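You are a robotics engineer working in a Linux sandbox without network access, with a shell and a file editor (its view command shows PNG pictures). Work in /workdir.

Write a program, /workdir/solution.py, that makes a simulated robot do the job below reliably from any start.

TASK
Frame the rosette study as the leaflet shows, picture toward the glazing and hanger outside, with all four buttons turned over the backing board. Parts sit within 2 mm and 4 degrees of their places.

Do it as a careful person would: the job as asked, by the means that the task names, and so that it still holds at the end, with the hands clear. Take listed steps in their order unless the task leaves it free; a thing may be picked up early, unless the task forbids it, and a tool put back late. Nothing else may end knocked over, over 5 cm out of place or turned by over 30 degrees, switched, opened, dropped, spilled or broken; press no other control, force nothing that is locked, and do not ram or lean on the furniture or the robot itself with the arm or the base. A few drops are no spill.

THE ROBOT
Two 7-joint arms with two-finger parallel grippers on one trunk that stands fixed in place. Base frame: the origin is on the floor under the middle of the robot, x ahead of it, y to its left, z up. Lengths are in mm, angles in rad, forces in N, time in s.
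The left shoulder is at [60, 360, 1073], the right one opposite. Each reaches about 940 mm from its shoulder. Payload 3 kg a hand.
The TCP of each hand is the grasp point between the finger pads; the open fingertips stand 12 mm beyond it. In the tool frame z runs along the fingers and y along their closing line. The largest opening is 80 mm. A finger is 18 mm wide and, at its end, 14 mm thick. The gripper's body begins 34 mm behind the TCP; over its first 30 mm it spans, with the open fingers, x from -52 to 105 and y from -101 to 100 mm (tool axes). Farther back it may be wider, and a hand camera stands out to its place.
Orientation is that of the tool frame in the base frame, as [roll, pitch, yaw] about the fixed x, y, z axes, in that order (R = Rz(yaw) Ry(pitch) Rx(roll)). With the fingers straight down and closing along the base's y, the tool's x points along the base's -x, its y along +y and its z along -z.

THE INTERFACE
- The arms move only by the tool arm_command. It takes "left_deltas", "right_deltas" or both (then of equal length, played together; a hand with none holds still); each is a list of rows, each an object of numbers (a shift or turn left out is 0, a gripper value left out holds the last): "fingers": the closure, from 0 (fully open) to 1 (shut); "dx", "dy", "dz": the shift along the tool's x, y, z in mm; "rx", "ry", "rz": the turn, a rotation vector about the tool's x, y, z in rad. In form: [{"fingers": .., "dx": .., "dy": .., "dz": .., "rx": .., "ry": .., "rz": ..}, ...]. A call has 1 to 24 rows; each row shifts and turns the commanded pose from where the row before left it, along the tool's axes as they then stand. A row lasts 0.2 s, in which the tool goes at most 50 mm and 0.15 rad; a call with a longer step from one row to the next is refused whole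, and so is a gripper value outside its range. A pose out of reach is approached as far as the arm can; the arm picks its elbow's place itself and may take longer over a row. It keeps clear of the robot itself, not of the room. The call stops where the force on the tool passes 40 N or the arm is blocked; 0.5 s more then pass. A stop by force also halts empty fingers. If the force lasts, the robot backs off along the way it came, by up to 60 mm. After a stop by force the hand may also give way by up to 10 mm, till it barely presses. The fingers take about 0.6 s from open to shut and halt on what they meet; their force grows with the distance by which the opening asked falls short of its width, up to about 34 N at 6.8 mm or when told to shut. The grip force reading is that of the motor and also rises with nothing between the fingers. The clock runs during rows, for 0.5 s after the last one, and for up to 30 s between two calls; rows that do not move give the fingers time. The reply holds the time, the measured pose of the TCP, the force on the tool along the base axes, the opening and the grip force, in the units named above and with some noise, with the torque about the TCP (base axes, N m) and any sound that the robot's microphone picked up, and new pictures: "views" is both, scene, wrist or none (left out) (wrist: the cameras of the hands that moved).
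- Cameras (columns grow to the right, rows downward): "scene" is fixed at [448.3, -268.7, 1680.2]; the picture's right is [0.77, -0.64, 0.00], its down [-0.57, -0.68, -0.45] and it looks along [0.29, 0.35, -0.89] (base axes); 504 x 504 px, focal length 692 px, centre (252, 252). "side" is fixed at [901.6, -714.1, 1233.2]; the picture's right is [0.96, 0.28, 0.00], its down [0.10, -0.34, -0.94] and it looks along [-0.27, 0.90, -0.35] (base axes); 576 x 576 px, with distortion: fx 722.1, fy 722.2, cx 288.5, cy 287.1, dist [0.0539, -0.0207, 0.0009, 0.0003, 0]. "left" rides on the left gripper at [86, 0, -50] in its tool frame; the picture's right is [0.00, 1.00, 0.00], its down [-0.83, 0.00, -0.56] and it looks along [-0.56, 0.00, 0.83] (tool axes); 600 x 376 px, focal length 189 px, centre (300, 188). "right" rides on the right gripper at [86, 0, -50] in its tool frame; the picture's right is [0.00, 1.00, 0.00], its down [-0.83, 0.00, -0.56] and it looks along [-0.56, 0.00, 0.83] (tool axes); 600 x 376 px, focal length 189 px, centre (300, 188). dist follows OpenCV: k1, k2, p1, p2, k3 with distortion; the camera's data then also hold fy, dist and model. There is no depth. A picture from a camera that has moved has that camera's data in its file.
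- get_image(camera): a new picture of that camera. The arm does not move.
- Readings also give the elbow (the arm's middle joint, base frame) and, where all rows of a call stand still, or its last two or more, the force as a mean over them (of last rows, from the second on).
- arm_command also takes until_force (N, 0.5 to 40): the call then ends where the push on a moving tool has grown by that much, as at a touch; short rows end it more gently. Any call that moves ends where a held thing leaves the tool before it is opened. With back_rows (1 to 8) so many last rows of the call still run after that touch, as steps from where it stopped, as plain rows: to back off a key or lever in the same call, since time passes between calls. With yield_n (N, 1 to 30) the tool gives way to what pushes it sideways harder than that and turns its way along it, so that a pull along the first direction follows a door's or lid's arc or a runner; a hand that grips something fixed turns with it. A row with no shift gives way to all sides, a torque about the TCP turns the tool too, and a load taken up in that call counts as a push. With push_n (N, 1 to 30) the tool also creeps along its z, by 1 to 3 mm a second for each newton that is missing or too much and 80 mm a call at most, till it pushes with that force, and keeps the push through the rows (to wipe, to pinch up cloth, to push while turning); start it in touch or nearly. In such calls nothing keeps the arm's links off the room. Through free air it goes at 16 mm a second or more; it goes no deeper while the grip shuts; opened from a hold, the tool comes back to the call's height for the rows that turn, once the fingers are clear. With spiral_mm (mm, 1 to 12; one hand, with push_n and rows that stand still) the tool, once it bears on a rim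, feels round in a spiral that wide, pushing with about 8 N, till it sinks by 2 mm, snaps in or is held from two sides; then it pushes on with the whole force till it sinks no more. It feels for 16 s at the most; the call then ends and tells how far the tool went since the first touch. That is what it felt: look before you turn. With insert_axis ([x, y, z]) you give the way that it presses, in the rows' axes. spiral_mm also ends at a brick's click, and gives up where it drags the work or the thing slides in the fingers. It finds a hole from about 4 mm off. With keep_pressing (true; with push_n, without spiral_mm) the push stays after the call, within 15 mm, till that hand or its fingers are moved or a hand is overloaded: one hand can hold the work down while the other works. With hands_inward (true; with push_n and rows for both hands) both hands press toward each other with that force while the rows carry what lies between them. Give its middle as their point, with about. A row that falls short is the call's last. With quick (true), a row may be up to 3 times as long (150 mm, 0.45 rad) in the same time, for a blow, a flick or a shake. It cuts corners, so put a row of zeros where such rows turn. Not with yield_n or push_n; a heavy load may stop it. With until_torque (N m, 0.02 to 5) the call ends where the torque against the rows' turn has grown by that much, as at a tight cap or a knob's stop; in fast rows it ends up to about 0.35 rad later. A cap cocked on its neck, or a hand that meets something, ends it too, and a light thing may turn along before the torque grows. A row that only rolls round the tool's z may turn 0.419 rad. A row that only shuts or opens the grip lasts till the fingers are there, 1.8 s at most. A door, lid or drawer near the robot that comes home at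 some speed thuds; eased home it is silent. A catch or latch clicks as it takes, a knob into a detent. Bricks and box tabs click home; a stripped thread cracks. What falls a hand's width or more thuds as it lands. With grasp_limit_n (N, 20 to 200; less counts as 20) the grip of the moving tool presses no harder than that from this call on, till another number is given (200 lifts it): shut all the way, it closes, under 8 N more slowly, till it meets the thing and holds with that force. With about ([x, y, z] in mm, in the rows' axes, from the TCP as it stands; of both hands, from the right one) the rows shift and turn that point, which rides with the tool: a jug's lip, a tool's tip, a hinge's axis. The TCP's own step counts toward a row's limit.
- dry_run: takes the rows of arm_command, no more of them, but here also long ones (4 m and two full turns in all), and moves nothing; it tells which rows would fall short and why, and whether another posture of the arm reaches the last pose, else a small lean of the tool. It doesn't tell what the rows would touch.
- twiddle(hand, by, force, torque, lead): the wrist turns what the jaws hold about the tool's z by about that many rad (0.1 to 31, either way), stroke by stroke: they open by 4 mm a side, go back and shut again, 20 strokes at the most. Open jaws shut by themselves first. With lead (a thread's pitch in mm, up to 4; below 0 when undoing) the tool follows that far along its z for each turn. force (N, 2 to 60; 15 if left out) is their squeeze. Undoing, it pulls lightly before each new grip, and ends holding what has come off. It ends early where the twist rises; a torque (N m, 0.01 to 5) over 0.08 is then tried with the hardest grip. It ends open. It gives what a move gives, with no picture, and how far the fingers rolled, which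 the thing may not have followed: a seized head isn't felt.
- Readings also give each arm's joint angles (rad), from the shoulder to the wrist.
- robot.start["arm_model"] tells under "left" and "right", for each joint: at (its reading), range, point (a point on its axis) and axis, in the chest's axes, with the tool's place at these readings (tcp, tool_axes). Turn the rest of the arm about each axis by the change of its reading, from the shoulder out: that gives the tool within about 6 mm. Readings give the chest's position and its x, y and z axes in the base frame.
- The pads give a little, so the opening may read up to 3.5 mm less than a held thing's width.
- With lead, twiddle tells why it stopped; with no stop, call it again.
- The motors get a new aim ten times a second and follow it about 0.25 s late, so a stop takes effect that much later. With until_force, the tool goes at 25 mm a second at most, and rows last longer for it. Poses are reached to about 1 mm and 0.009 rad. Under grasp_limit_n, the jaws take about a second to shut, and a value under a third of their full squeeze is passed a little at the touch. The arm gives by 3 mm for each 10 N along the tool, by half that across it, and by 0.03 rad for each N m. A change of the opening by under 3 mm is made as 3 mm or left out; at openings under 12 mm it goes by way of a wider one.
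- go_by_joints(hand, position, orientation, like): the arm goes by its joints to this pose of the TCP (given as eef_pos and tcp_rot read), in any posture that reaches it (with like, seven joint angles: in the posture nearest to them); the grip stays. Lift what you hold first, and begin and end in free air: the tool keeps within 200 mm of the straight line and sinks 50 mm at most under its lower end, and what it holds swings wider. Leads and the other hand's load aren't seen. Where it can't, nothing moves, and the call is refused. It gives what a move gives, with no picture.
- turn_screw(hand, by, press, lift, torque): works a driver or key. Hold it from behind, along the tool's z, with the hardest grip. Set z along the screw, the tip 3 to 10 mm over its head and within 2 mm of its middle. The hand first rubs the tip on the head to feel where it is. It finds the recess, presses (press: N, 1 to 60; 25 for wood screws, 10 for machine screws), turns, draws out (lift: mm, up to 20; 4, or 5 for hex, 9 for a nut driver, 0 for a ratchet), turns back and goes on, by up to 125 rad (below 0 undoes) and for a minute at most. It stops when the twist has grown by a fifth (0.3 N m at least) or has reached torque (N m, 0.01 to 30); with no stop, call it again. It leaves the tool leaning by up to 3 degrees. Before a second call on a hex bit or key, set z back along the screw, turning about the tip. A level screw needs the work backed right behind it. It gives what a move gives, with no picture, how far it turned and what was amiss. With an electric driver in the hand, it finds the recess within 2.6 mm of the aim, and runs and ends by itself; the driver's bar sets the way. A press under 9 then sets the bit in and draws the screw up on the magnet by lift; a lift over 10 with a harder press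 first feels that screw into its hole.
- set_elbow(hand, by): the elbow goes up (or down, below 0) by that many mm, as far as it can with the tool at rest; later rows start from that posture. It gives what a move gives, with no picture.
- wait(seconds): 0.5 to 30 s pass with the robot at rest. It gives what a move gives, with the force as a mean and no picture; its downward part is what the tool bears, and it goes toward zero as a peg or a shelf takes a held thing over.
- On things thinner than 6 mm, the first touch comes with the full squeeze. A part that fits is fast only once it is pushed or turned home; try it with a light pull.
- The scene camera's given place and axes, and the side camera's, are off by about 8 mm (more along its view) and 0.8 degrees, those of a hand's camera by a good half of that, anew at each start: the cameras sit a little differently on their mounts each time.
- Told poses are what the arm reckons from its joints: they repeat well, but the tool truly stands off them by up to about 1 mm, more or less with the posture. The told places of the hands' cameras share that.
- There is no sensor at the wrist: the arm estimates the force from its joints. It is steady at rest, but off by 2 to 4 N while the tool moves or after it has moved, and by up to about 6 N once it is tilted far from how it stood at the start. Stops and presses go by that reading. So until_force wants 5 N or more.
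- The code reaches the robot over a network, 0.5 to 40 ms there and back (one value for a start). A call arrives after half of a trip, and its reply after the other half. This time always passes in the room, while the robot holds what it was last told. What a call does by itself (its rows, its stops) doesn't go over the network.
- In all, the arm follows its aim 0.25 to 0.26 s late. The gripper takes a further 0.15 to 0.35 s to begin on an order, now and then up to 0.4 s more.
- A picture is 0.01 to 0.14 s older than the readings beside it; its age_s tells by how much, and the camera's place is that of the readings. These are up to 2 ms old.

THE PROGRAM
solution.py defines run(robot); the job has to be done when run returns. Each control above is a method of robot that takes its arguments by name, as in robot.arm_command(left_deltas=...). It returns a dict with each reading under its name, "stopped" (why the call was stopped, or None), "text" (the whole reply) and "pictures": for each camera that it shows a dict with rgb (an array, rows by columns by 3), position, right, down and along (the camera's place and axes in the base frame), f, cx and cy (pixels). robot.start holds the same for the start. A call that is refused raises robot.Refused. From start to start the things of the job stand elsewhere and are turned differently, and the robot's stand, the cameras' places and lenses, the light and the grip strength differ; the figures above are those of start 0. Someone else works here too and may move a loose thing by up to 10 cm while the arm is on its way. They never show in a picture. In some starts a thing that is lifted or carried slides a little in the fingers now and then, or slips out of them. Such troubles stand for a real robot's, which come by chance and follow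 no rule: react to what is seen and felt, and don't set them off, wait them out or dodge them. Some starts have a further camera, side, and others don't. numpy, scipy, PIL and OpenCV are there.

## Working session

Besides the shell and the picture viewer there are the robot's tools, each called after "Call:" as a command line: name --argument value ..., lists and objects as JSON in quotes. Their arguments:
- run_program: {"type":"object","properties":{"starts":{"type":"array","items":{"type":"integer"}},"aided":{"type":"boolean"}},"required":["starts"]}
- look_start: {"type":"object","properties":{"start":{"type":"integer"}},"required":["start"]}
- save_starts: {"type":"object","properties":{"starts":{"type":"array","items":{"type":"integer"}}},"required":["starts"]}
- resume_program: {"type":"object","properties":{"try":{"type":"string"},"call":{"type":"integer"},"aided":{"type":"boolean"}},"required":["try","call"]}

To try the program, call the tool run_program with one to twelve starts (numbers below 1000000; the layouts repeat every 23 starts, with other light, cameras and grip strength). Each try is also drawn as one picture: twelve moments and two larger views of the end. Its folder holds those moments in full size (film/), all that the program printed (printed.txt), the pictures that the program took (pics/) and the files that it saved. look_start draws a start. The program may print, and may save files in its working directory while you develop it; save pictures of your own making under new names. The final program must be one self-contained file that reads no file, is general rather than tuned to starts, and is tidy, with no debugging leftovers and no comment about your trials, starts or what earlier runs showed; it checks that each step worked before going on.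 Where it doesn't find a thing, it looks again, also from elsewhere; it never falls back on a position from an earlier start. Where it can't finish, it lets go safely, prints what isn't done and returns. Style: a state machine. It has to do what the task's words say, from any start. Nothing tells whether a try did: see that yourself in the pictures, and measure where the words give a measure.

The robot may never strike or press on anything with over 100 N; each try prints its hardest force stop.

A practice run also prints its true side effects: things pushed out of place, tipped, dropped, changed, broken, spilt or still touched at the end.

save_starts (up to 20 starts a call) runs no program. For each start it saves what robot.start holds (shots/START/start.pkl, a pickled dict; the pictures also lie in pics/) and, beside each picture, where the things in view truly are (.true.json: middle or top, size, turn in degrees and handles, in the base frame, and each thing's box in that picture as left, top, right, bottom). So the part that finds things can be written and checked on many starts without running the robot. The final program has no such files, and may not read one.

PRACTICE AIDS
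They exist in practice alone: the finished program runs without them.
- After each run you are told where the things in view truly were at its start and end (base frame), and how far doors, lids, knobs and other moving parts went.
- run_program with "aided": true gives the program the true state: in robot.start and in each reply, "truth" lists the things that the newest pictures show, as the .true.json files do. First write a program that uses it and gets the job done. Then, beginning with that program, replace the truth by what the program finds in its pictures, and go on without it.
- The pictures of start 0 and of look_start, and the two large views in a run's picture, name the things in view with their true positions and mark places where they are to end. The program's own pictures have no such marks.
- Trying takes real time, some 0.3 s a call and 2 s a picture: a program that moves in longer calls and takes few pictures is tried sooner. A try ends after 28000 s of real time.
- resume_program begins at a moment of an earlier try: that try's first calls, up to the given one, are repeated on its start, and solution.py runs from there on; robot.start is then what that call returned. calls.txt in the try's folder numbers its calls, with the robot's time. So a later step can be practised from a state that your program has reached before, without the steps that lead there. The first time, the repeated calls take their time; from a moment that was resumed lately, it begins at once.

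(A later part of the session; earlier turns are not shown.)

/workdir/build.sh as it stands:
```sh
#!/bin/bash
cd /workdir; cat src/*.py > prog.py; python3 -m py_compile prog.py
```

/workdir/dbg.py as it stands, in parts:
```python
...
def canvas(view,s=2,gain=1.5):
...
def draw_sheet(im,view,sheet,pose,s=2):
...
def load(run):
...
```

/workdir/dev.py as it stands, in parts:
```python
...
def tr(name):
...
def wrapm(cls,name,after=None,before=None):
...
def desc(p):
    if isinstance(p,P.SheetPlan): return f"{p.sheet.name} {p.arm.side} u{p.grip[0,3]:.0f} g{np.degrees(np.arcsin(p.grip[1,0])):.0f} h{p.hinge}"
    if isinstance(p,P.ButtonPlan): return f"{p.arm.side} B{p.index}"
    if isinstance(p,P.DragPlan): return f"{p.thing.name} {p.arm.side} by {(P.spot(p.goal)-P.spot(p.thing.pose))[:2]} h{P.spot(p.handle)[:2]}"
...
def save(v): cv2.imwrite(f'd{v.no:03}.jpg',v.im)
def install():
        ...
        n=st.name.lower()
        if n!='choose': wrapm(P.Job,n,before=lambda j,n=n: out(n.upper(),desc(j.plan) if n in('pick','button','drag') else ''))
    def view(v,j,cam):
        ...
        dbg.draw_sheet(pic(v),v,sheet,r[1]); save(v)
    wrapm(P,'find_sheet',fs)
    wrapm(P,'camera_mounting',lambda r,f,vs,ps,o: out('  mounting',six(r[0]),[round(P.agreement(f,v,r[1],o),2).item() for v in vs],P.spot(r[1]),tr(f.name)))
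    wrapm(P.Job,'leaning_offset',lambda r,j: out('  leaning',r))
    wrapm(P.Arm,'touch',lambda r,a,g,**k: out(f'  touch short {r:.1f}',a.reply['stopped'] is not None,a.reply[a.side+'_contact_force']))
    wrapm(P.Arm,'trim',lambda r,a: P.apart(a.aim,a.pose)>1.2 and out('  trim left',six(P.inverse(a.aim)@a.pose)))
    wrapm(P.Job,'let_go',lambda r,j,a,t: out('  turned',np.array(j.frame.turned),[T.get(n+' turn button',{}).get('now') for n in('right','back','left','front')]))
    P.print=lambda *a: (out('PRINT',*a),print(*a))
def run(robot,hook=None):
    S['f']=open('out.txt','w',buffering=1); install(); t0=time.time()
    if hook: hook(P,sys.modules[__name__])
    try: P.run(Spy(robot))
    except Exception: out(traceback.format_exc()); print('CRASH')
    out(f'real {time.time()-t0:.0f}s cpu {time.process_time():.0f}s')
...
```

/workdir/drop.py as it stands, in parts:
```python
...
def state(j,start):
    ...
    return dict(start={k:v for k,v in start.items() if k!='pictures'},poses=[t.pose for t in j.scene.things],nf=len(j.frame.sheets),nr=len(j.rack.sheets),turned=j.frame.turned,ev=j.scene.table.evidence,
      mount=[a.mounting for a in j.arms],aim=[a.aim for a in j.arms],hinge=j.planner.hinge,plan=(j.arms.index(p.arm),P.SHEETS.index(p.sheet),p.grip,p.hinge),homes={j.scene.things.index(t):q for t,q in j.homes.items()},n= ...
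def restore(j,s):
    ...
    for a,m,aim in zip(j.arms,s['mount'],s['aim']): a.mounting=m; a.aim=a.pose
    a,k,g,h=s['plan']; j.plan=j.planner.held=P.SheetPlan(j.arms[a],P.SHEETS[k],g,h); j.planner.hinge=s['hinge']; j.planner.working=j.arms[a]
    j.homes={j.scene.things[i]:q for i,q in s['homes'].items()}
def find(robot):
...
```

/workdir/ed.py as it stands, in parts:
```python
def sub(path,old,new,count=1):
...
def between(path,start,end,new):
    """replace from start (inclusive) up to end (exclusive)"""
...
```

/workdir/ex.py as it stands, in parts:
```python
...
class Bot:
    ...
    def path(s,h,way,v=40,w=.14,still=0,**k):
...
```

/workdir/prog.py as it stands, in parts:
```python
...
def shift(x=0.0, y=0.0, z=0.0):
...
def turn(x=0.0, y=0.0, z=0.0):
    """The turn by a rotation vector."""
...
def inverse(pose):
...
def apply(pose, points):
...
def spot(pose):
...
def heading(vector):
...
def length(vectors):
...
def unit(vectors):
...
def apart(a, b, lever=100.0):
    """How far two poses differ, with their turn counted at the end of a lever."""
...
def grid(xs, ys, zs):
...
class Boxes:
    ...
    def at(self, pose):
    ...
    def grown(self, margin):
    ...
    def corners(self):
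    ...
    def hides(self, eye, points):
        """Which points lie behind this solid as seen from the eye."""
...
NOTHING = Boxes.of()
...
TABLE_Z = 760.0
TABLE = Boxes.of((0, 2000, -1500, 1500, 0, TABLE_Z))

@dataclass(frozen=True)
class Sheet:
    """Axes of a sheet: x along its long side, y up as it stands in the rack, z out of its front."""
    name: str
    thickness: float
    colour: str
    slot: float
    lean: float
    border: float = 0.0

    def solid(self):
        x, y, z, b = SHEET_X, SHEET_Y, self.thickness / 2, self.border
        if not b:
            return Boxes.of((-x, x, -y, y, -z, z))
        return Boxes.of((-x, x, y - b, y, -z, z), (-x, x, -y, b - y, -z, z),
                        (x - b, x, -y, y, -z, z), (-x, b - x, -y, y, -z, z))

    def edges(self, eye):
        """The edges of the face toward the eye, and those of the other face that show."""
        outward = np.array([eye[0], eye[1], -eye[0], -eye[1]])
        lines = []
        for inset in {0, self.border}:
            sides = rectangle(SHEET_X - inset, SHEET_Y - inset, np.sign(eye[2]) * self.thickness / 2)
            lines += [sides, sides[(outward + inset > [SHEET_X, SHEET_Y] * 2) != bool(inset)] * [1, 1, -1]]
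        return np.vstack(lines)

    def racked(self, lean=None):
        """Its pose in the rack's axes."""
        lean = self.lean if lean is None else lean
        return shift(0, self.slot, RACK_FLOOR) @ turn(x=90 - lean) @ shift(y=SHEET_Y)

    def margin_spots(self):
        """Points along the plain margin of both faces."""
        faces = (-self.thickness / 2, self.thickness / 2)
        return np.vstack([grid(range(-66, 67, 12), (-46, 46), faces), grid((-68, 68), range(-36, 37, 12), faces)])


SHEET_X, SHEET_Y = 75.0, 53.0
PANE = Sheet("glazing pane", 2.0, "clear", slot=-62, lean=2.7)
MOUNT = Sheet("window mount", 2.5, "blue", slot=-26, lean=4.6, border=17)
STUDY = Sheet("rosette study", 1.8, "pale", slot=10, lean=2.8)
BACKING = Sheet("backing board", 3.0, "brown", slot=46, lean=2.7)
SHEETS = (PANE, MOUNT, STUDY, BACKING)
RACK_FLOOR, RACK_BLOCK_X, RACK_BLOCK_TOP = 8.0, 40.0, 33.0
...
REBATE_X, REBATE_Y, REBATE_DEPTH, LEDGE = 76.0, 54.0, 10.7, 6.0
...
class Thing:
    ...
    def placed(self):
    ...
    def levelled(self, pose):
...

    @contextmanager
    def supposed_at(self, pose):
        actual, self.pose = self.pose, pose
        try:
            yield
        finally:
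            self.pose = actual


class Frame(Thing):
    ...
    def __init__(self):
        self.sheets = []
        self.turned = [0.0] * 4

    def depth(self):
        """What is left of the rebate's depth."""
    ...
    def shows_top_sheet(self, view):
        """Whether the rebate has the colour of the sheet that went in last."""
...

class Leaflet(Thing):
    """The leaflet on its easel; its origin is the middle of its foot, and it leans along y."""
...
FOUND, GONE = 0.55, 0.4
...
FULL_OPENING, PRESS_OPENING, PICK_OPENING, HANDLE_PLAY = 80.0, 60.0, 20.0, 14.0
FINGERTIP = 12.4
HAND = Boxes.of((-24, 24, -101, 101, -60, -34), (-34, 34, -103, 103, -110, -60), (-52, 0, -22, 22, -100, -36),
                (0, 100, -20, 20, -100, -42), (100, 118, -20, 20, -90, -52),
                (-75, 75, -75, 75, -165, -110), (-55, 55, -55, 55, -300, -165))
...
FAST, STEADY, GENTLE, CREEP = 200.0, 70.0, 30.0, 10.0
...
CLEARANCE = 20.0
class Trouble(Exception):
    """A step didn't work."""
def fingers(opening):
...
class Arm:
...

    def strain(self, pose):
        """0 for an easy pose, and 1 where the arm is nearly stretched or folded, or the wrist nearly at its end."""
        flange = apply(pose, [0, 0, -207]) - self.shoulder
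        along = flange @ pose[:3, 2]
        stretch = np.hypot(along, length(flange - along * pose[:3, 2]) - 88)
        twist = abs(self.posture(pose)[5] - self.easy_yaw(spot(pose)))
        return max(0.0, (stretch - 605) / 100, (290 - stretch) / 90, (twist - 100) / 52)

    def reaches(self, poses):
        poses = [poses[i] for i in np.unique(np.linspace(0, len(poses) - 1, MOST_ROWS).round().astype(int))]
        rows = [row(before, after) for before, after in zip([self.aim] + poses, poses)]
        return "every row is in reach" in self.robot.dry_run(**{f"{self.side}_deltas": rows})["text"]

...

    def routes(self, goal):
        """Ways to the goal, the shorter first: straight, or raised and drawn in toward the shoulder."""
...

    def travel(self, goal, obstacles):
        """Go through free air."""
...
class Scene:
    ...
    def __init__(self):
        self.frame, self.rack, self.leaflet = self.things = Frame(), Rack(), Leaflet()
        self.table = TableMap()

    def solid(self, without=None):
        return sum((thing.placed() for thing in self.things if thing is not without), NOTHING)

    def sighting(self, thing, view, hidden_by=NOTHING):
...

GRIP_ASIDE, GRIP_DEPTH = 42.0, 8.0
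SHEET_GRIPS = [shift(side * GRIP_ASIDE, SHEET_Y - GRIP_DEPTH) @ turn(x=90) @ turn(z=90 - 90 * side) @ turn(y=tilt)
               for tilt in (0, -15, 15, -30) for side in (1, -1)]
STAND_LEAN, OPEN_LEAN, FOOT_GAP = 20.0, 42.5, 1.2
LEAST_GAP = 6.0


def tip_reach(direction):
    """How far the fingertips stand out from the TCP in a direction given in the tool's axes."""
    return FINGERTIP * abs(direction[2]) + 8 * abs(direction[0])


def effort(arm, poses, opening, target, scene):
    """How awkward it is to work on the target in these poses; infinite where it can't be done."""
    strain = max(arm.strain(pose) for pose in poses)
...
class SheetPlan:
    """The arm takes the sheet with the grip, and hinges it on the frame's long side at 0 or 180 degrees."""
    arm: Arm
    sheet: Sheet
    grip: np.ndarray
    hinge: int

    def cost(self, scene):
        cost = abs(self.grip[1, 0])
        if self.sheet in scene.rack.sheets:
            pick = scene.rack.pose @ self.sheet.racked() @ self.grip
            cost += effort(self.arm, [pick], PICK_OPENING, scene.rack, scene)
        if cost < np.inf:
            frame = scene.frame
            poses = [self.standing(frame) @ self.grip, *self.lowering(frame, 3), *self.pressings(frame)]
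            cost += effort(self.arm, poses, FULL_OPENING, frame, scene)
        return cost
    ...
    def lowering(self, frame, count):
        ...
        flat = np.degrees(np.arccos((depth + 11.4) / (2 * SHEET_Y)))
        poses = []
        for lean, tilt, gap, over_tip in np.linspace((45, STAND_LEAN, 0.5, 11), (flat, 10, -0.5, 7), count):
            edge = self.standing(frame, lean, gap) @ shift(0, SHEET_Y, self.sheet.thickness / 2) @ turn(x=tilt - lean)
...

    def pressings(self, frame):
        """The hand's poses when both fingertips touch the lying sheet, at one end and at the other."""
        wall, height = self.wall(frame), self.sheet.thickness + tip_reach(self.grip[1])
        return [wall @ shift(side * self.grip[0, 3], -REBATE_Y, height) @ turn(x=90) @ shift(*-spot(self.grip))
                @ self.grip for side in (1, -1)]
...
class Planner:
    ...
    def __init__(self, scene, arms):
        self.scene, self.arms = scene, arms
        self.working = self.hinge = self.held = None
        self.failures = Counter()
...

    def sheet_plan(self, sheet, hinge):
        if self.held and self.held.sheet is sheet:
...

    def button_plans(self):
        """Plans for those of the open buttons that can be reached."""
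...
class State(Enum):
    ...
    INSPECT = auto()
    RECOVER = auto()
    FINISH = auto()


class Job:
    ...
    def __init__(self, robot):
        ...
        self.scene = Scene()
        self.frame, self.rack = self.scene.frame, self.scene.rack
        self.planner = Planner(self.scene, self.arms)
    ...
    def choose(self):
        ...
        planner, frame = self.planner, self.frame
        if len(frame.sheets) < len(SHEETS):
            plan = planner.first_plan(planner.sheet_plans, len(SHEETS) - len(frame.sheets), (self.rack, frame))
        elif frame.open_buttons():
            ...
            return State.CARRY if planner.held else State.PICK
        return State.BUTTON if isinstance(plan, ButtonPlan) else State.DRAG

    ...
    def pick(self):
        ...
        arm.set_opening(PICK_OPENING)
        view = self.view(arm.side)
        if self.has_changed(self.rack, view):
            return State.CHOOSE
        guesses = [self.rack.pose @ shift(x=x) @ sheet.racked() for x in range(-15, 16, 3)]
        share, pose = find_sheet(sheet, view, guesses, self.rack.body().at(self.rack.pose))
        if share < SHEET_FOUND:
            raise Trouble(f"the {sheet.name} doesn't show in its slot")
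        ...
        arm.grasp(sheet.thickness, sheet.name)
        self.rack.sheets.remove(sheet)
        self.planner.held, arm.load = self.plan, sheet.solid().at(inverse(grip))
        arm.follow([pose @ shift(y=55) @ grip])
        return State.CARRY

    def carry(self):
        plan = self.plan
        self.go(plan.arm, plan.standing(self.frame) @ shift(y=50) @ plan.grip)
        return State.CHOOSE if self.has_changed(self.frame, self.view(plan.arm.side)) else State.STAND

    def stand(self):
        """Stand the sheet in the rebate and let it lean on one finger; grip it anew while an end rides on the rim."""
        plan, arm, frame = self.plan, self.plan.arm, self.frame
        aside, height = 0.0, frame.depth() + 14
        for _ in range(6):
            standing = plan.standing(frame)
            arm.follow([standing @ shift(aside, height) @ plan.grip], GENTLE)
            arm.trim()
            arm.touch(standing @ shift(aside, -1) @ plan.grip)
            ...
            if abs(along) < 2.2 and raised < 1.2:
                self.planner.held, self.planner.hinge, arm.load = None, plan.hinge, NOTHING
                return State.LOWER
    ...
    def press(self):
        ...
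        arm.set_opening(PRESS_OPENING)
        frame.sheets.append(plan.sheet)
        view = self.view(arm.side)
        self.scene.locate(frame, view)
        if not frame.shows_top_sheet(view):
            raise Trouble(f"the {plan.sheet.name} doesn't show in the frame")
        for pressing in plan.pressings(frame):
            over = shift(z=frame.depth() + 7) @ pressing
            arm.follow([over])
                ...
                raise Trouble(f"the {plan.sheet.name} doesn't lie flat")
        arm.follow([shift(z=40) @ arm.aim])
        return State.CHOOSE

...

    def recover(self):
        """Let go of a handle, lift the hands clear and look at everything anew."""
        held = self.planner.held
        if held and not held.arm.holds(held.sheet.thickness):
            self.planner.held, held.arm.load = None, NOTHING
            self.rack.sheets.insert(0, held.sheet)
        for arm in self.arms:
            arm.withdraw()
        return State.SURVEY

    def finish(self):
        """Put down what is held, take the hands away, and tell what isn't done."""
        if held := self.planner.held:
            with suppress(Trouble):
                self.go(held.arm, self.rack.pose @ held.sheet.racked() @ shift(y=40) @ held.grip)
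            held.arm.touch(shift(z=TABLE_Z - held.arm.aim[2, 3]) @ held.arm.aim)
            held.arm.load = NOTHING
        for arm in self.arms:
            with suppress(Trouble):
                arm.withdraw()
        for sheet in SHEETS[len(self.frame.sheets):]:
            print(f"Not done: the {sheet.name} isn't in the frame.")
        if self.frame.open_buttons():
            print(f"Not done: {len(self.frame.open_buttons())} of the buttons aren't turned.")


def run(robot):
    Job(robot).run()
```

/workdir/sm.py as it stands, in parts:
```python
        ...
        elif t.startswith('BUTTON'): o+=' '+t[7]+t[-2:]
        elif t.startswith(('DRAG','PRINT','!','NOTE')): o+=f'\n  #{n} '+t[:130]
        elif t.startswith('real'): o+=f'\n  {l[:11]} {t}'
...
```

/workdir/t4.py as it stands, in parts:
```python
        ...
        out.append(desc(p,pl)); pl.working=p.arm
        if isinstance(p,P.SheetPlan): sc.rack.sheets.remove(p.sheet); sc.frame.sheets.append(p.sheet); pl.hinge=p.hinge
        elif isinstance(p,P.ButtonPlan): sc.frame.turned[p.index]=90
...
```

View /workdir/v/a.jpg

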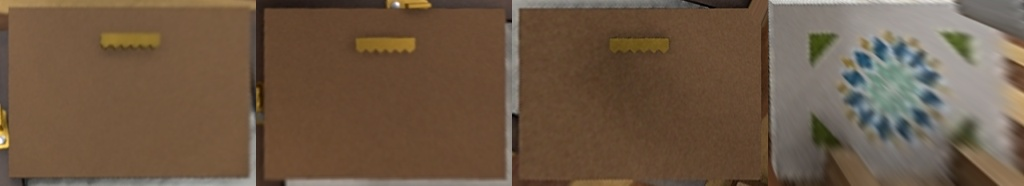

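```bash
cd /workdir && python3 - <<'EOF'
from truth import truth
print([ (i,[(T[n]['yaw'],T[n]['tilt']) for n in N if n in T]) for i in range(40) for T in [truth(i)] for N in [('glazing pane','window mount','rosette study','backing board')] if max(T[n]['yaw'] for n in N if n in T)-min(T[n]['yaw'] for n in N if n in T)>3])
EOF
cat > /tmp/e5.py <<'EOF'
import sys; sys.path.insert(0,'/workdir')
from ed import *
# things
sub('b','''    """Axes of a sheet: x along its long side, y up as it stands in the rack, z out of its front."""''',
'''    """Axes of a sheet: x along its long side, y up as it stands in the rack, z out of its front.

    Its marked face, with the picture or the hanger, is 1 for the front and -1 for the rear.
    """''')
sub('b','    border: float = 0.0\n','    border: float = 0.0\n    marked_face: int = 0\n')
sub('b','slot=10, lean=2.8)','slot=10, lean=2.8, marked_face=1)')
sub('b','slot=46, lean=2.7)','slot=46, lean=2.7, marked_face=-1)')
between('b','    def racked(self, lean=None):','    def margin_spots','''    def racked(self):
        """Its pose in the rack's axes."""
        return shift(0, self.slot, RACK_FLOOR) @ turn(x=90 - self.lean) @ shift(y=SHEET_Y)

    def oriented(self, view, pose, last):
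        """Of the four poses with the same outline, one that shows the marks rightly and has turned least."""
        def likelihood(twin):
            patch = apply(twin, grid(range(-24, 25, 4), range(22, 39, 2), [0]))
            _, green, blue = sample(view.rgb, view.project(patch)).T + 4
            faces_eye = self.marked_face * apply(inverse(twin), spot(view.pose))[2] > 0
            return faces_eye * np.sign(np.log(green / blue).std() - 0.07) + 0.4 * twin[:, 0] @ last[:, 0]

        return max((pose @ turn(x=over) @ turn(z=around) for over in (0, 180) for around in (0, 180)), key=likelihood)

''')
sub('b','''class Leaflet(Thing):''','''class Fallen(Thing):
    """A sheet that is neither in the rack, the fingers nor the frame; its pose is None while there is none."""
    sheet = None

    def solid(self):
        return self.sheet.solid()


class Leaflet(Thing):''')
sub('e','''        self.table = TableMap()

    def solid(self, without=None):
        return sum((thing.placed() for thing in self.things if thing is not without), NOTHING)
''','''        self.fallen, self.table = Fallen(), TableMap()

    def solid(self, without=None):
        return sum((thing.placed() for thing in (*self.things, self.fallen) if thing is not without), NOTHING)

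    def resting_height(self, start, end):
        """The height at which a line between these points finds something under both its halves."""
        points = np.linspace(start, end, 16)
        under = self.solid(self.fallen).grown(-2)
        for height in np.arange(max(start[2], end[2]), TABLE_Z, -3):
            points[:, 2] = height
            if under.hides(start + [0, 0, 1e5], points).reshape(2, -1).any(1).all():
                return height
        return TABLE_Z
''')
# plans
between('f','GRIP_ASIDE, GRIP_DEPTH','def tip_reach','''GRIP_ASIDE, GRIP_DEPTH = 42.0, 8.0
STAND_LEAN, OPEN_LEAN, FOOT_GAP = 20.0, 42.5, 1.2
SPLAY = OPEN_LEAN - STAND_LEAN
BITES = ((30, 20), (25, 12), (20, 7), (10, 3), (3, -0.5))
LEAST_GAP = 6.0


def sheet_grips(asides):
    """Poses of the tool on a sheet's top edge, that far aside, with the camera toward the sheet's middle."""
    return [shift(side * aside, SHEET_Y - GRIP_DEPTH) @ turn(x=90) @ turn(z=90 - 90 * side) @ turn(y=tilt)
            for aside in asides for tilt in (0, -15, 15, -30) for side in (1, -1)]


''')
sub('f','''def effort(arm,''','''def lean_of(pose):
    """How far a sheet leans from the upright toward its z."""
    return np.degrees(np.arctan2(-pose[2, 2], pose[2, 1]))


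def tipped(sheet, pose, lean):
    """The pose of a sheet that is tipped about its foot to that lean."""
    foot = shift(0, -SHEET_Y, sheet.thickness / 2)
    return pose @ foot @ turn(x=lean - lean_of(pose)) @ inverse(foot)


def propping(sheet, pose, grip, splay, overlap):
    """The open hand's pose when the sheet's top edge leans on a finger, at that angle and that far over its tip."""
    edge = pose @ shift(0, SHEET_Y, sheet.thickness / 2) @ turn(x=-splay)
    return edge @ shift(0, tip_reach(grip[1]) - overlap - grip[1, 3], -FULL_OPENING / 2) @ grip


def effort(arm,''')
between('f','''        poses = []
        for lean, tilt, gap, over_tip''','    def pressings','''        return [propping(self.sheet, self.standing(frame, lean, gap), self.grip, lean - tilt, overlap)
                for lean, tilt, gap, overlap in np.linspace((45, STAND_LEAN, 0.5, 11), (flat, 10, -0.5, 7), count)]

''')
sub('f','''    """The arm takes the sheet with the grip, and hinges it on the frame's long side at 0 or 180 degrees."""''',
'''    """The arm takes the sheet with the grip, and hinges it on the frame's long side at 0 or 180 degrees.

    A sheet that is upturned, by 180 degrees, has its foot taken for its top.
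    """''')
sub('f','''    hinge: int

    def cost(self, scene):
        cost = abs(self.grip[1, 0])
''','''    hinge: int
    upturned: int = 0

    def way_round(self):
        return (self.hinge + self.upturned) % 360

    def cost(self, scene):
        if STUDY in scene.frame.sheets and self.way_round() != scene.frame.way_round:
            return np.inf
        cost = abs(self.grip[1, 0])
''')
sub('f','side * self.grip[0, 3], -REBATE_Y','side * np.sign(self.grip[0, 3]) * GRIP_ASIDE, -REBATE_Y')
sub('b','''        self.sheets = []
''','''        self.sheets, self.way_round = [], None
''')
sub('f','''@dataclass
class ButtonPlan:''','''@dataclass
class RaisePlan:
    """One finger tips the fallen sheet up till it can be gripped for the plan that follows.

    The bite is the finger's tilt and its overlap with the sheet's edge at the start.
    """
    arm: Arm
    then: SheetPlan
    bite: tuple

    def cost(self, scene):
        start, *rest = self.raising(scene, 4)
        strain = max(map(self.arm.strain, (start @ shift(z=-50), *rest)))
        around, body = scene.solid(scene.fallen) + TABLE, HAND.grown(LEAST_GAP) + fingers(FULL_OPENING)
        if strain >= 1 or any(body.at(pose).gap(around, 1) < -1 for pose in (start, *rest)):
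            return np.inf
        if body.at(start).gap(scene.fallen.placed(), 1) < 0:
            return np.inf
        behind = apply(self.lid(scene.fallen.pose), grid((-SHEET_X, 0, SHEET_X), [-SHEET_Y - 10], [0]))
        return (strain ** 2 + BITES.index(self.bite) ** 2 / 8 + abs(abs(self.then.grip[0, 3]) - 30) / 40
                + lean_of(self.lid(scene.fallen.pose)) / 60 + 3 * np.mean(~scene.table.bare(behind))
                + min(self.then.cost(scene), 4))

    def flip(self, pose):
        return turn(y=0 if pose[2, 2] < 0 else 180)

    def lid(self, pose):
        """The sheet's pose with y toward the edge to be raised and z downward."""
        return pose @ turn(z=self.then.upturned) @ self.flip(pose)

    def lids(self, scene, count):
        """The sheet's poses on its way up, while its foot sinks to what is under it."""
        sheet, lid = self.then.sheet, self.lid(scene.fallen.pose)
        foot = apply(lid, grid((-SHEET_X, SHEET_X, self.grip(scene)[0, 3]), [-SHEET_Y], [0]))
        sag = max(0.0, foot[2, 2] - scene.resting_height(*foot[:2]))
        leans = np.linspace(lean_of(lid), min(OPEN_LEAN, lean_of(lid) - 8), count)
        return [shift(z=-sag * min(1, share)) @ tipped(sheet, lid, lean)
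                for share, lean in zip(np.linspace(0, 2, count), leans)]

    def grip(self, scene):
        return self.flip(scene.fallen.pose) @ self.then.grip

    def raising(self, scene, count):
        """The open hand's poses, from just beside the sheet's edge till the sheet leans on the finger."""
        lids, (tilt, overlap) = self.lids(scene, count), self.bite
        stages = np.linspace((max(SPLAY, lean_of(lids[0]) - tilt), overlap), (SPLAY, 16), count)
        poses = [propping(self.then.sheet, lid, self.grip(scene), *stage) for lid, stage in zip(lids, stages)]
        return [poses[0] @ shift(y=4 * np.sign(poses[0][:, 1] @ lids[0][:, 1]))] + poses


@dataclass
class ButtonPlan:''')
sub('f','self.working = self.hinge = self.held = None','self.working = self.held = None')
between('f','    def sheet_plan(self','    def button_plans','''    def sheet_plan(self, sheet, way_round):
        if self.held and self.held.sheet is sheet:
            return self.best([replace(self.held, hinge=(way_round + self.held.upturned) % 360)])
        return self.best(SheetPlan(arm, sheet, grip, way_round)
                         for arm in self.arms for grip in sheet_grips([GRIP_ASIDE]))

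    def sheet_plans(self):
        """Plans for as many of the next sheets as can be done, all the same way round."""
        def rank(plans):
            return -len(plans), sum(self.cost(plan) + 0.2 * (plan.way_round() != frame.way_round) for plan in plans)

        frame = self.scene.frame
        choices = ((self.sheet_plan(sheet, way) for sheet in SHEETS[len(frame.sheets):]) for way in (0, 180))
        return min((list(itertools.takewhile(bool, plans)) for plans in choices), key=rank)

    def raise_plan(self):
        choices = itertools.product(self.arms, sheet_grips((28, GRIP_ASIDE, 56)), (0, 180), (0, 180), BITES)
        return self.best(RaisePlan(arm, SheetPlan(arm, self.scene.fallen.sheet, grip, hinge, upturned), bite)
                         for arm, grip, hinge, upturned, bite in choices)

''')
sub('f','''                + min(self.then.cost(scene), 4))
''','''                + later)
''')
sub('f','''        behind = apply(self.lid''','''        with scene.fallen.supposed_at(None):
            later = min(self.then.cost(scene), 4)
        behind = apply(self.lid''')
# arm
between('d','    def strain(self, pose):','    def reaches','''    def strain(self, pose):
        """0 for an easy pose, and 1 where the arm is nearly stretched or folded, or the wrist nearly at its end."""
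        flange = apply(pose, [0, 0, -207]) - self.shoulder
        along = flange @ pose[:3, 2]
        across = length(flange - along * pose[:3, 2]) - 88
        stretch = np.hypot(along, across)
        at_wrist = np.arccos(min(1.0, (stretch ** 2 + FOREARM ** 2 - UPPER_ARM ** 2) / (2 * stretch * FOREARM)))
        bend = np.degrees(np.arctan2(across, along) - at_wrist)
        twist = abs(self.posture(pose)[5] - self.easy_yaw(spot(pose)))
        return max(0.0, (stretch - 605) / 100, (290 - stretch) / 90, (38 - bend) / 42, (twist - 100) / 52)

''')
sub('d','FINGERTIP = 12.4\n','FINGERTIP, UPPER_ARM, FOREARM = 12.4, 327.0, 393.0\nELBOW_UP = [0.0, -0.8, 0.0, 2.5, 0.0, 1.4, -0.8]\n')
sub('d','''    def routes(self, goal):''','''    def rise(self):
        """Go up over all things on the table, and in toward the shoulder if the arm is stretched."""
        out = (spot(self.aim) - self.shoulder)[:2]
        back = unit(out) * (np.clip(length(out), 380, 600) - length(out))
        up = max(0.0, self.parking[2, 3] - self.aim[2, 3])
        self.follow([shift(*back / 4, up / 2) @ self.aim, shift(*back, up) @ self.aim], FAST)

    def is_wound_up(self):
        return abs(self.reply[f"{self.side}_joint angles"][2]) > 1.8

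    def unwind(self):
        """Go to the parking place by the joints, into the posture with the elbow up."""
        with suppress(Trouble):
            self.rise()
        if self.pose[2, 3] < self.parking[2, 3] - 130:
            raise Trouble(f"the {self.side} hand can't rise")
        angles = Rotation.from_matrix(self.parking[:3, :3]).as_euler("xyz")
        self.reply = self.robot.go_by_joints(hand=self.side, position=spot(self.parking).tolist(),
                                             orientation=angles.tolist(), like=ELBOW_UP)
        self.aim = self.pose if self.reply["stopped"] else self.parking

    def routes(self, goal):''')
between('d','    def travel(self, goal, obstacles):',None,'''    def free_route(self, goal, obstacles):
        body = HAND + fingers(self.opening) + self.load
        margin = min(body.at(end).gap(obstacles, CLEARANCE) for end in (self.aim, goal)) - 2
        strain = max(self.strain(self.aim), self.strain(goal), 0.9) + 0.1
        for route in self.routes(goal):
            if all(body.at(pose).gap(obstacles, CLEARANCE) > margin and self.strain(pose) < strain for pose in route):
                if self.reaches(route):
                    return route
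        return None

    def travel(self, goal, obstacles):
        """Go through free air, by way of a better posture if need be."""
        route = None if self.is_wound_up() else self.free_route(goal, obstacles)
        if not route:
            self.unwind()
            route = self.free_route(goal, obstacles)
        if not route:
            raise Trouble(f"the {self.side} hand has no free way")
        self.follow(route, FAST)


''')
# job
sub('g','    RECOVER = auto()\n','    RECOVER = auto()\n    SEEK = auto()\n    TIP_UP = auto()\n')
sub('g','''        if len(frame.sheets) < len(SHEETS):
            plan = planner.first''','''        if self.fallen.pose is not None:
            plan = planner.raise_plan()
        elif len(frame.sheets) < len(SHEETS):
            plan = planner.first''')
sub('g','        return State.BUTTON if isinstance(plan, ButtonPlan) else State.DRAG','        return {RaisePlan: State.TIP_UP, ButtonPlan: State.BUTTON, DragPlan: State.DRAG}[type(plan)]')
sub('g','self.frame, self.rack = self.scene.frame, self.scene.rack','self.frame, self.rack, self.fallen = self.scene.frame, self.scene.rack, self.scene.fallen')
between('g','''        guesses = [self.rack.pose @ shift(x=x)''','    def carry','''        self.rack.sheets.remove(sheet)
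        guesses = [self.rack.pose @ shift(x=x) @ sheet.racked() for x in range(-15, 16, 3)]
        share, pose = find_sheet(sheet, view, guesses, self.rack.body().at(self.rack.pose))
        if share < SHEET_FOUND:
            raise Trouble(f"the {sheet.name} doesn't show in its slot")
        arm.follow([pose @ shift(y=30) @ grip, pose @ grip])
        arm.trim()
        self.lift(self.plan)
        return State.CARRY

    def lift(self, plan):
        """Grip the sheet that is between the fingers and draw it up along itself."""
        arm = plan.arm
        arm.grasp(plan.sheet.thickness, plan.sheet.name)
        self.planner.held, self.fallen.pose, arm.load = plan, None, plan.sheet.solid().at(inverse(plan.grip))
        arm.follow([arm.aim @ inverse(plan.grip) @ shift(y=55) @ plan.grip])

''')
sub('g','self.planner.held, self.planner.hinge, arm.load = None, plan.hinge, NOTHING','self.planner.held, arm.load = None, NOTHING')
sub('g','''        frame.sheets.append(plan.sheet)
        view = self.view(arm.side)
        self.scene.locate(frame, view)
        if not frame.shows_top_sheet(view):
            raise Trouble(f"the {plan.sheet.name} doesn't show in the frame")
''','''        view = self.view(arm.side)
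        with frame.supposed_with(plan.sheet):
            self.scene.locate(frame, view)
            if not frame.shows_top_sheet(view):
                raise Trouble(f"the {plan.sheet.name} doesn't show in the frame")
''')
sub('g','shift(z=frame.depth() + 7) @ pressing','shift(z=frame.depth() + 5) @ pressing')
sub('g','''        arm.follow([shift(z=40) @ arm.aim])
''','''        frame.sheets.append(plan.sheet)
        frame.way_round = plan.way_round()
        arm.follow([shift(z=40) @ arm.aim])
''')
sub('b','''    def depth(self):''','''    @contextmanager
    def supposed_with(self, sheet):
        self.sheets.append(sheet)
        try:
            yield
        finally:
            self.sheets.pop()

    def depth(self):''')
between('g','    def recover(self):','    def finish','''    def recover(self):
        """Let go of a handle, lift the hands clear, and go on to look for a missing sheet or at everything."""
        plan, held, fallen = self.plan, self.planner.held, self.fallen
        if held and not held.arm.holds(held.sheet.thickness):
            plan, self.planner.held, held.arm.load = held, None, NOTHING
        missing = len(self.frame.sheets + self.rack.sheets) + bool(self.planner.held) < len(SHEETS)
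        if missing and fallen.pose is None:
            fallen.sheet = plan.sheet
            fallen.pose = fallen.levelled(plan.arm.pose @ inverse(plan.grip) @ turn(z=plan.upturned))
        for arm in self.arms:
            arm.withdraw()
        return State.SEEK if missing else State.SURVEY

    def seek(self):
        """Look for the missing sheet from more and more places; it may have dropped into its slot or the frame."""
        arm, scene, fallen, sheet = self.plan.arm, self.scene, self.fallen, self.fallen.sheet
        others, views = scene.solid(fallen).grown(-1), []
        for twist, height in ((70, 30), (-70, 30), (0, 90), (110, 150)):
            self.overlook(arm, spot(fallen.levelled(fallen.pose)) + [0, 0, height + 30], twist * arm.outward)
            arm.set_opening(FULL_OPENING)
            views.append(self.view(arm.side))
            poses = [self.rack.pose @ sheet.racked(), *fallen_poses(sheet, views, fallen.pose)]
            share, pose = best_of(fit_sheet(sheet, views, pose, others) for pose in poses)
            if len(views) > 1 and share > FOUND:
                break
        else:
            raise Trouble(f"the {sheet.name} isn't to be found")
        fallen.pose = sheet.oriented(max(views, key=lambda view: abs(spot(inverse(pose) @ view.pose)[2])), pose, fallen.pose)
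        for thing in (self.frame, self.rack):
            if length(spot(thing.pose) - spot(pose)) < 180:
                with suppress(Trouble):
                    scene.locate(thing, max(views, key=lambda view: view.shows(thing.placed().corners()).sum()))
        return self.sort_out(arm, sheet)

    def sort_out(self, arm, sheet):
        """The state to go on with, now that the missing sheet has been found."""
        fallen = self.fallen
        twins = [fallen.pose] + [fallen.pose @ turn(x=180)] * (not sheet.marked_face)
        if any(apart(twin, self.rack.pose @ sheet.racked(), lever=50) < 16 for twin in twins):
            fallen.pose = None
            self.rack.sheets.insert(0, sheet)
        for hinge, twin in itertools.product((0, 180), twins):
            plans = [SheetPlan(arm, sheet, grip, hinge) for grip in sheet_grips([GRIP_ASIDE])]
            lying = plans[0].lying(self.frame)
            if apart(shift(z=np.clip(lying[2, 3] - twin[2, 3], -3, 3)) @ twin, lying) < 5:
                fallen.pose = None
                self.plan = min(plans, key=lambda plan: effort(arm, plan.pressings(self.frame), PRESS_OPENING, self.frame, self.scene))
                return State.PRESS
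        return State.CHOOSE

    def tip_up(self):
        """Raise the fallen sheet on one finger, see how it leans there, and grip it."""
        plan, arm, scene, sheet = self.plan, self.plan.arm, self.scene, self.fallen.sheet
        beside, *raising = plan.raising(scene, 14)
        self.go(arm, beside @ shift(z=-50))
        arm.set_opening(FULL_OPENING)
        arm.follow([beside @ shift(z=-28)])
        short = arm.touch(beside @ shift(z=2.5)) - 2.5
        arm.follow([pose @ shift(z=-short * share) for pose, share in zip(raising, np.linspace(1, 0, len(raising)))], GENTLE)
        grip, lid = plan.grip(scene), plan.lids(scene, 2)[-1]
        edge = shift(grip[0, 3], SHEET_Y)
        guesses = [lid @ edge @ shift(y=up) @ turn(x=lean) @ turn(y=swing, z=roll) @ inverse(edge)
                   for up in (-8, 4, 16) for lean, swing, roll in grid((-6, 4, 14), (-10, 0, 10), (-10, 0, 10))]
        view, others = self.view(arm.side), scene.solid(self.fallen).grown(-1)
        share, lid = best_of(fit_sheet(sheet, [view], guess, others) for guess in guesses)
        if share < SHEET_FOUND or apart(lid @ edge, guesses[40] @ edge, lever=30) > 40:
            raise Trouble(f"the {sheet.name} didn't come up")
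        standing = tipped(sheet, lid, lean_of(lid) - SPLAY)
        grip = shift(x=spot(inverse(standing) @ arm.pose)[0] - grip[0, 3]) @ grip
        arm.follow([standing @ grip], GENTLE)
        arm.set_opening(45, 15)
        self.plan = replace(plan.then, grip=plan.flip(self.fallen.pose) @ grip)
        self.lift(self.plan)
        return State.CHOOSE

''')
sub('/workdir/drop.py',"hinge=j.planner.hinge","hinge=j.frame.way_round")
sub('/workdir/drop.py',"j.planner.hinge=s","j.frame.way_round=s")
sub('/workdir/t4.py',"pl.hinge=p.hinge","sc.frame.way_round=p.hinge")
sub('/workdir/dev.py',"    if isinstance(p,P.ButtonPlan)","    if isinstance(p,P.RaisePlan): return f\"{desc(p.then)} up{p.then.upturned} bite{p.bite}\"\n    if isinstance(p,P.ButtonPlan)")
sub('/workdir/dev.py',"('pick','button','drag')","('pick','button','drag','tip_up')")
sub('/workdir/dev.py',"    wrapm(P,'find_sheet',fs)\n","""    wrapm(P,'find_sheet',fs)
    FS={}
    def fit_s(r,sheet,vs,*a):
        if r[0]>FS.get('r',[-1])[0] or FS['vs'][-1] is not vs[-1]: flush(vs); FS.update(r=r,sheet=sheet,vs=list(vs),t=tr(sheet.name))
    def flush(vs=None):
        if FS and (vs is None or FS['vs'][-1] is not vs[-1]):
            (sc,p),sh=FS['r'],FS['sheet']; out(f'NOTE fallen {sc:.2f}',P.spot(p),f'yaw {P.heading(p[:,0]):.0f} tilt {np.degrees(np.arccos(abs(p[2,2]))):.0f}',FS['t'])
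            for v in FS['vs']: v.im=dbg.canvas(v,2,1.4); dbg.draw_sheet(v.im,v,sh,p); save(v)
            FS.clear()
    wrapm(P,'fit_sheet',fit_s); wrapm(P,'best_of',lambda r,*a: flush())
    wrapm(P.Arm,'unwind',before=lambda a: out('NOTE unwind',a.side,a.reply[a.side+'_joint angles']))
""")
sub('/workdir/sm.py',"('DRAG','PRINT','!','NOTE')","('DRAG','PRINT','!','NOTE','TIP_UP')")
EOF
python3 /tmp/e5.py && ./build.sh && cat >> drop.py <<'EOF'
def resume(robot,until='press',troubles=4):
    s=find(robot)
    for k,v in s['start'].items(): robot.start.setdefault(k,v)
    def hook(P,D):
        survey=P.Job.survey; first=[1]; P.MOST_TROUBLES=troubles
        def sv(j):
            if not first: return survey(j)
            first.pop(); restore(j,s); return P.State.RECOVER
        P.Job.survey=sv
        if until:
            f=getattr(P.Job,until); setattr(P.Job,until,lambda j:(f(j),P.State.FINISH)[1]); P.Job.finish=lambda j: None
    D.run(robot,hook)
EOF
cat > f2.py <<'EOF'
"""offline raise planning on the drop runs"""
import sys,time,pickle,types,dbg,dev,drop,numpy as np,prog as P
for run in sys.argv[1:]:
    V=dbg.load(run); vs=[V[n] for n in sorted(V)[-2:]]; s=pickle.load(open(f'runs/{run}/state.pkl','rb'))
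    j=P.Job(types.SimpleNamespace(start=s['start'])); drop.restore(j,s); sh=j.plan.sheet; last=s['eef'][s['plan'][0]]@P.inverse(j.plan.grip); j.planner.held=None
    _,p=P.fit_sheet(sh,vs,P.fallen_poses(sh,vs,last)[0],j.scene.solid().grown(-1)); j.fallen.sheet=sh; j.fallen.pose=p=sh.oriented(vs[0],p,last)
    t0=time.time(); pl=j.planner.raise_plan()
    print(run,s['n'],'front z %.2f'%p[2,2],pl and (dev.desc(pl),round(j.planner.cost(pl),2).item(),round(P.lean_of(pl.lid(p)))),f'{time.time()-t0:.1f}s')
EOF
python3 f2.py 016_start{15,17,22,23,24,28}
```

```text
[]
016_start15 189 front z -0.99 ('backing board left u-28 g0 h0 up0 bite(25, 12)', 1.56, 82) 2.3s
016_start17 164 front z -1.00 ('backing board left u-28 g15 h180 up0 bite(10, 3)', 2.95, 87) 1.6s
016_start22 159 front z -0.98 ('backing board left u-42 g0 h180 up0 bite(20, 7)', 3.01, 100) 1.9s
016_start23 30 front z 0.98 ('glazing pane left u-28 g0 h0 up0 bite(20, 7)', 2.14, 84) 2.9s
016_start24 64 front z 0.99 ('window mount left u-28 g0 h180 up0 bite(20, 7)', 2.12, 93) 2.4s
016_start28 30 front z 0.97 ('glazing pane right u28 g0 h180 up180 bite(25, 12)', 2.22, 77) 3.1s
```

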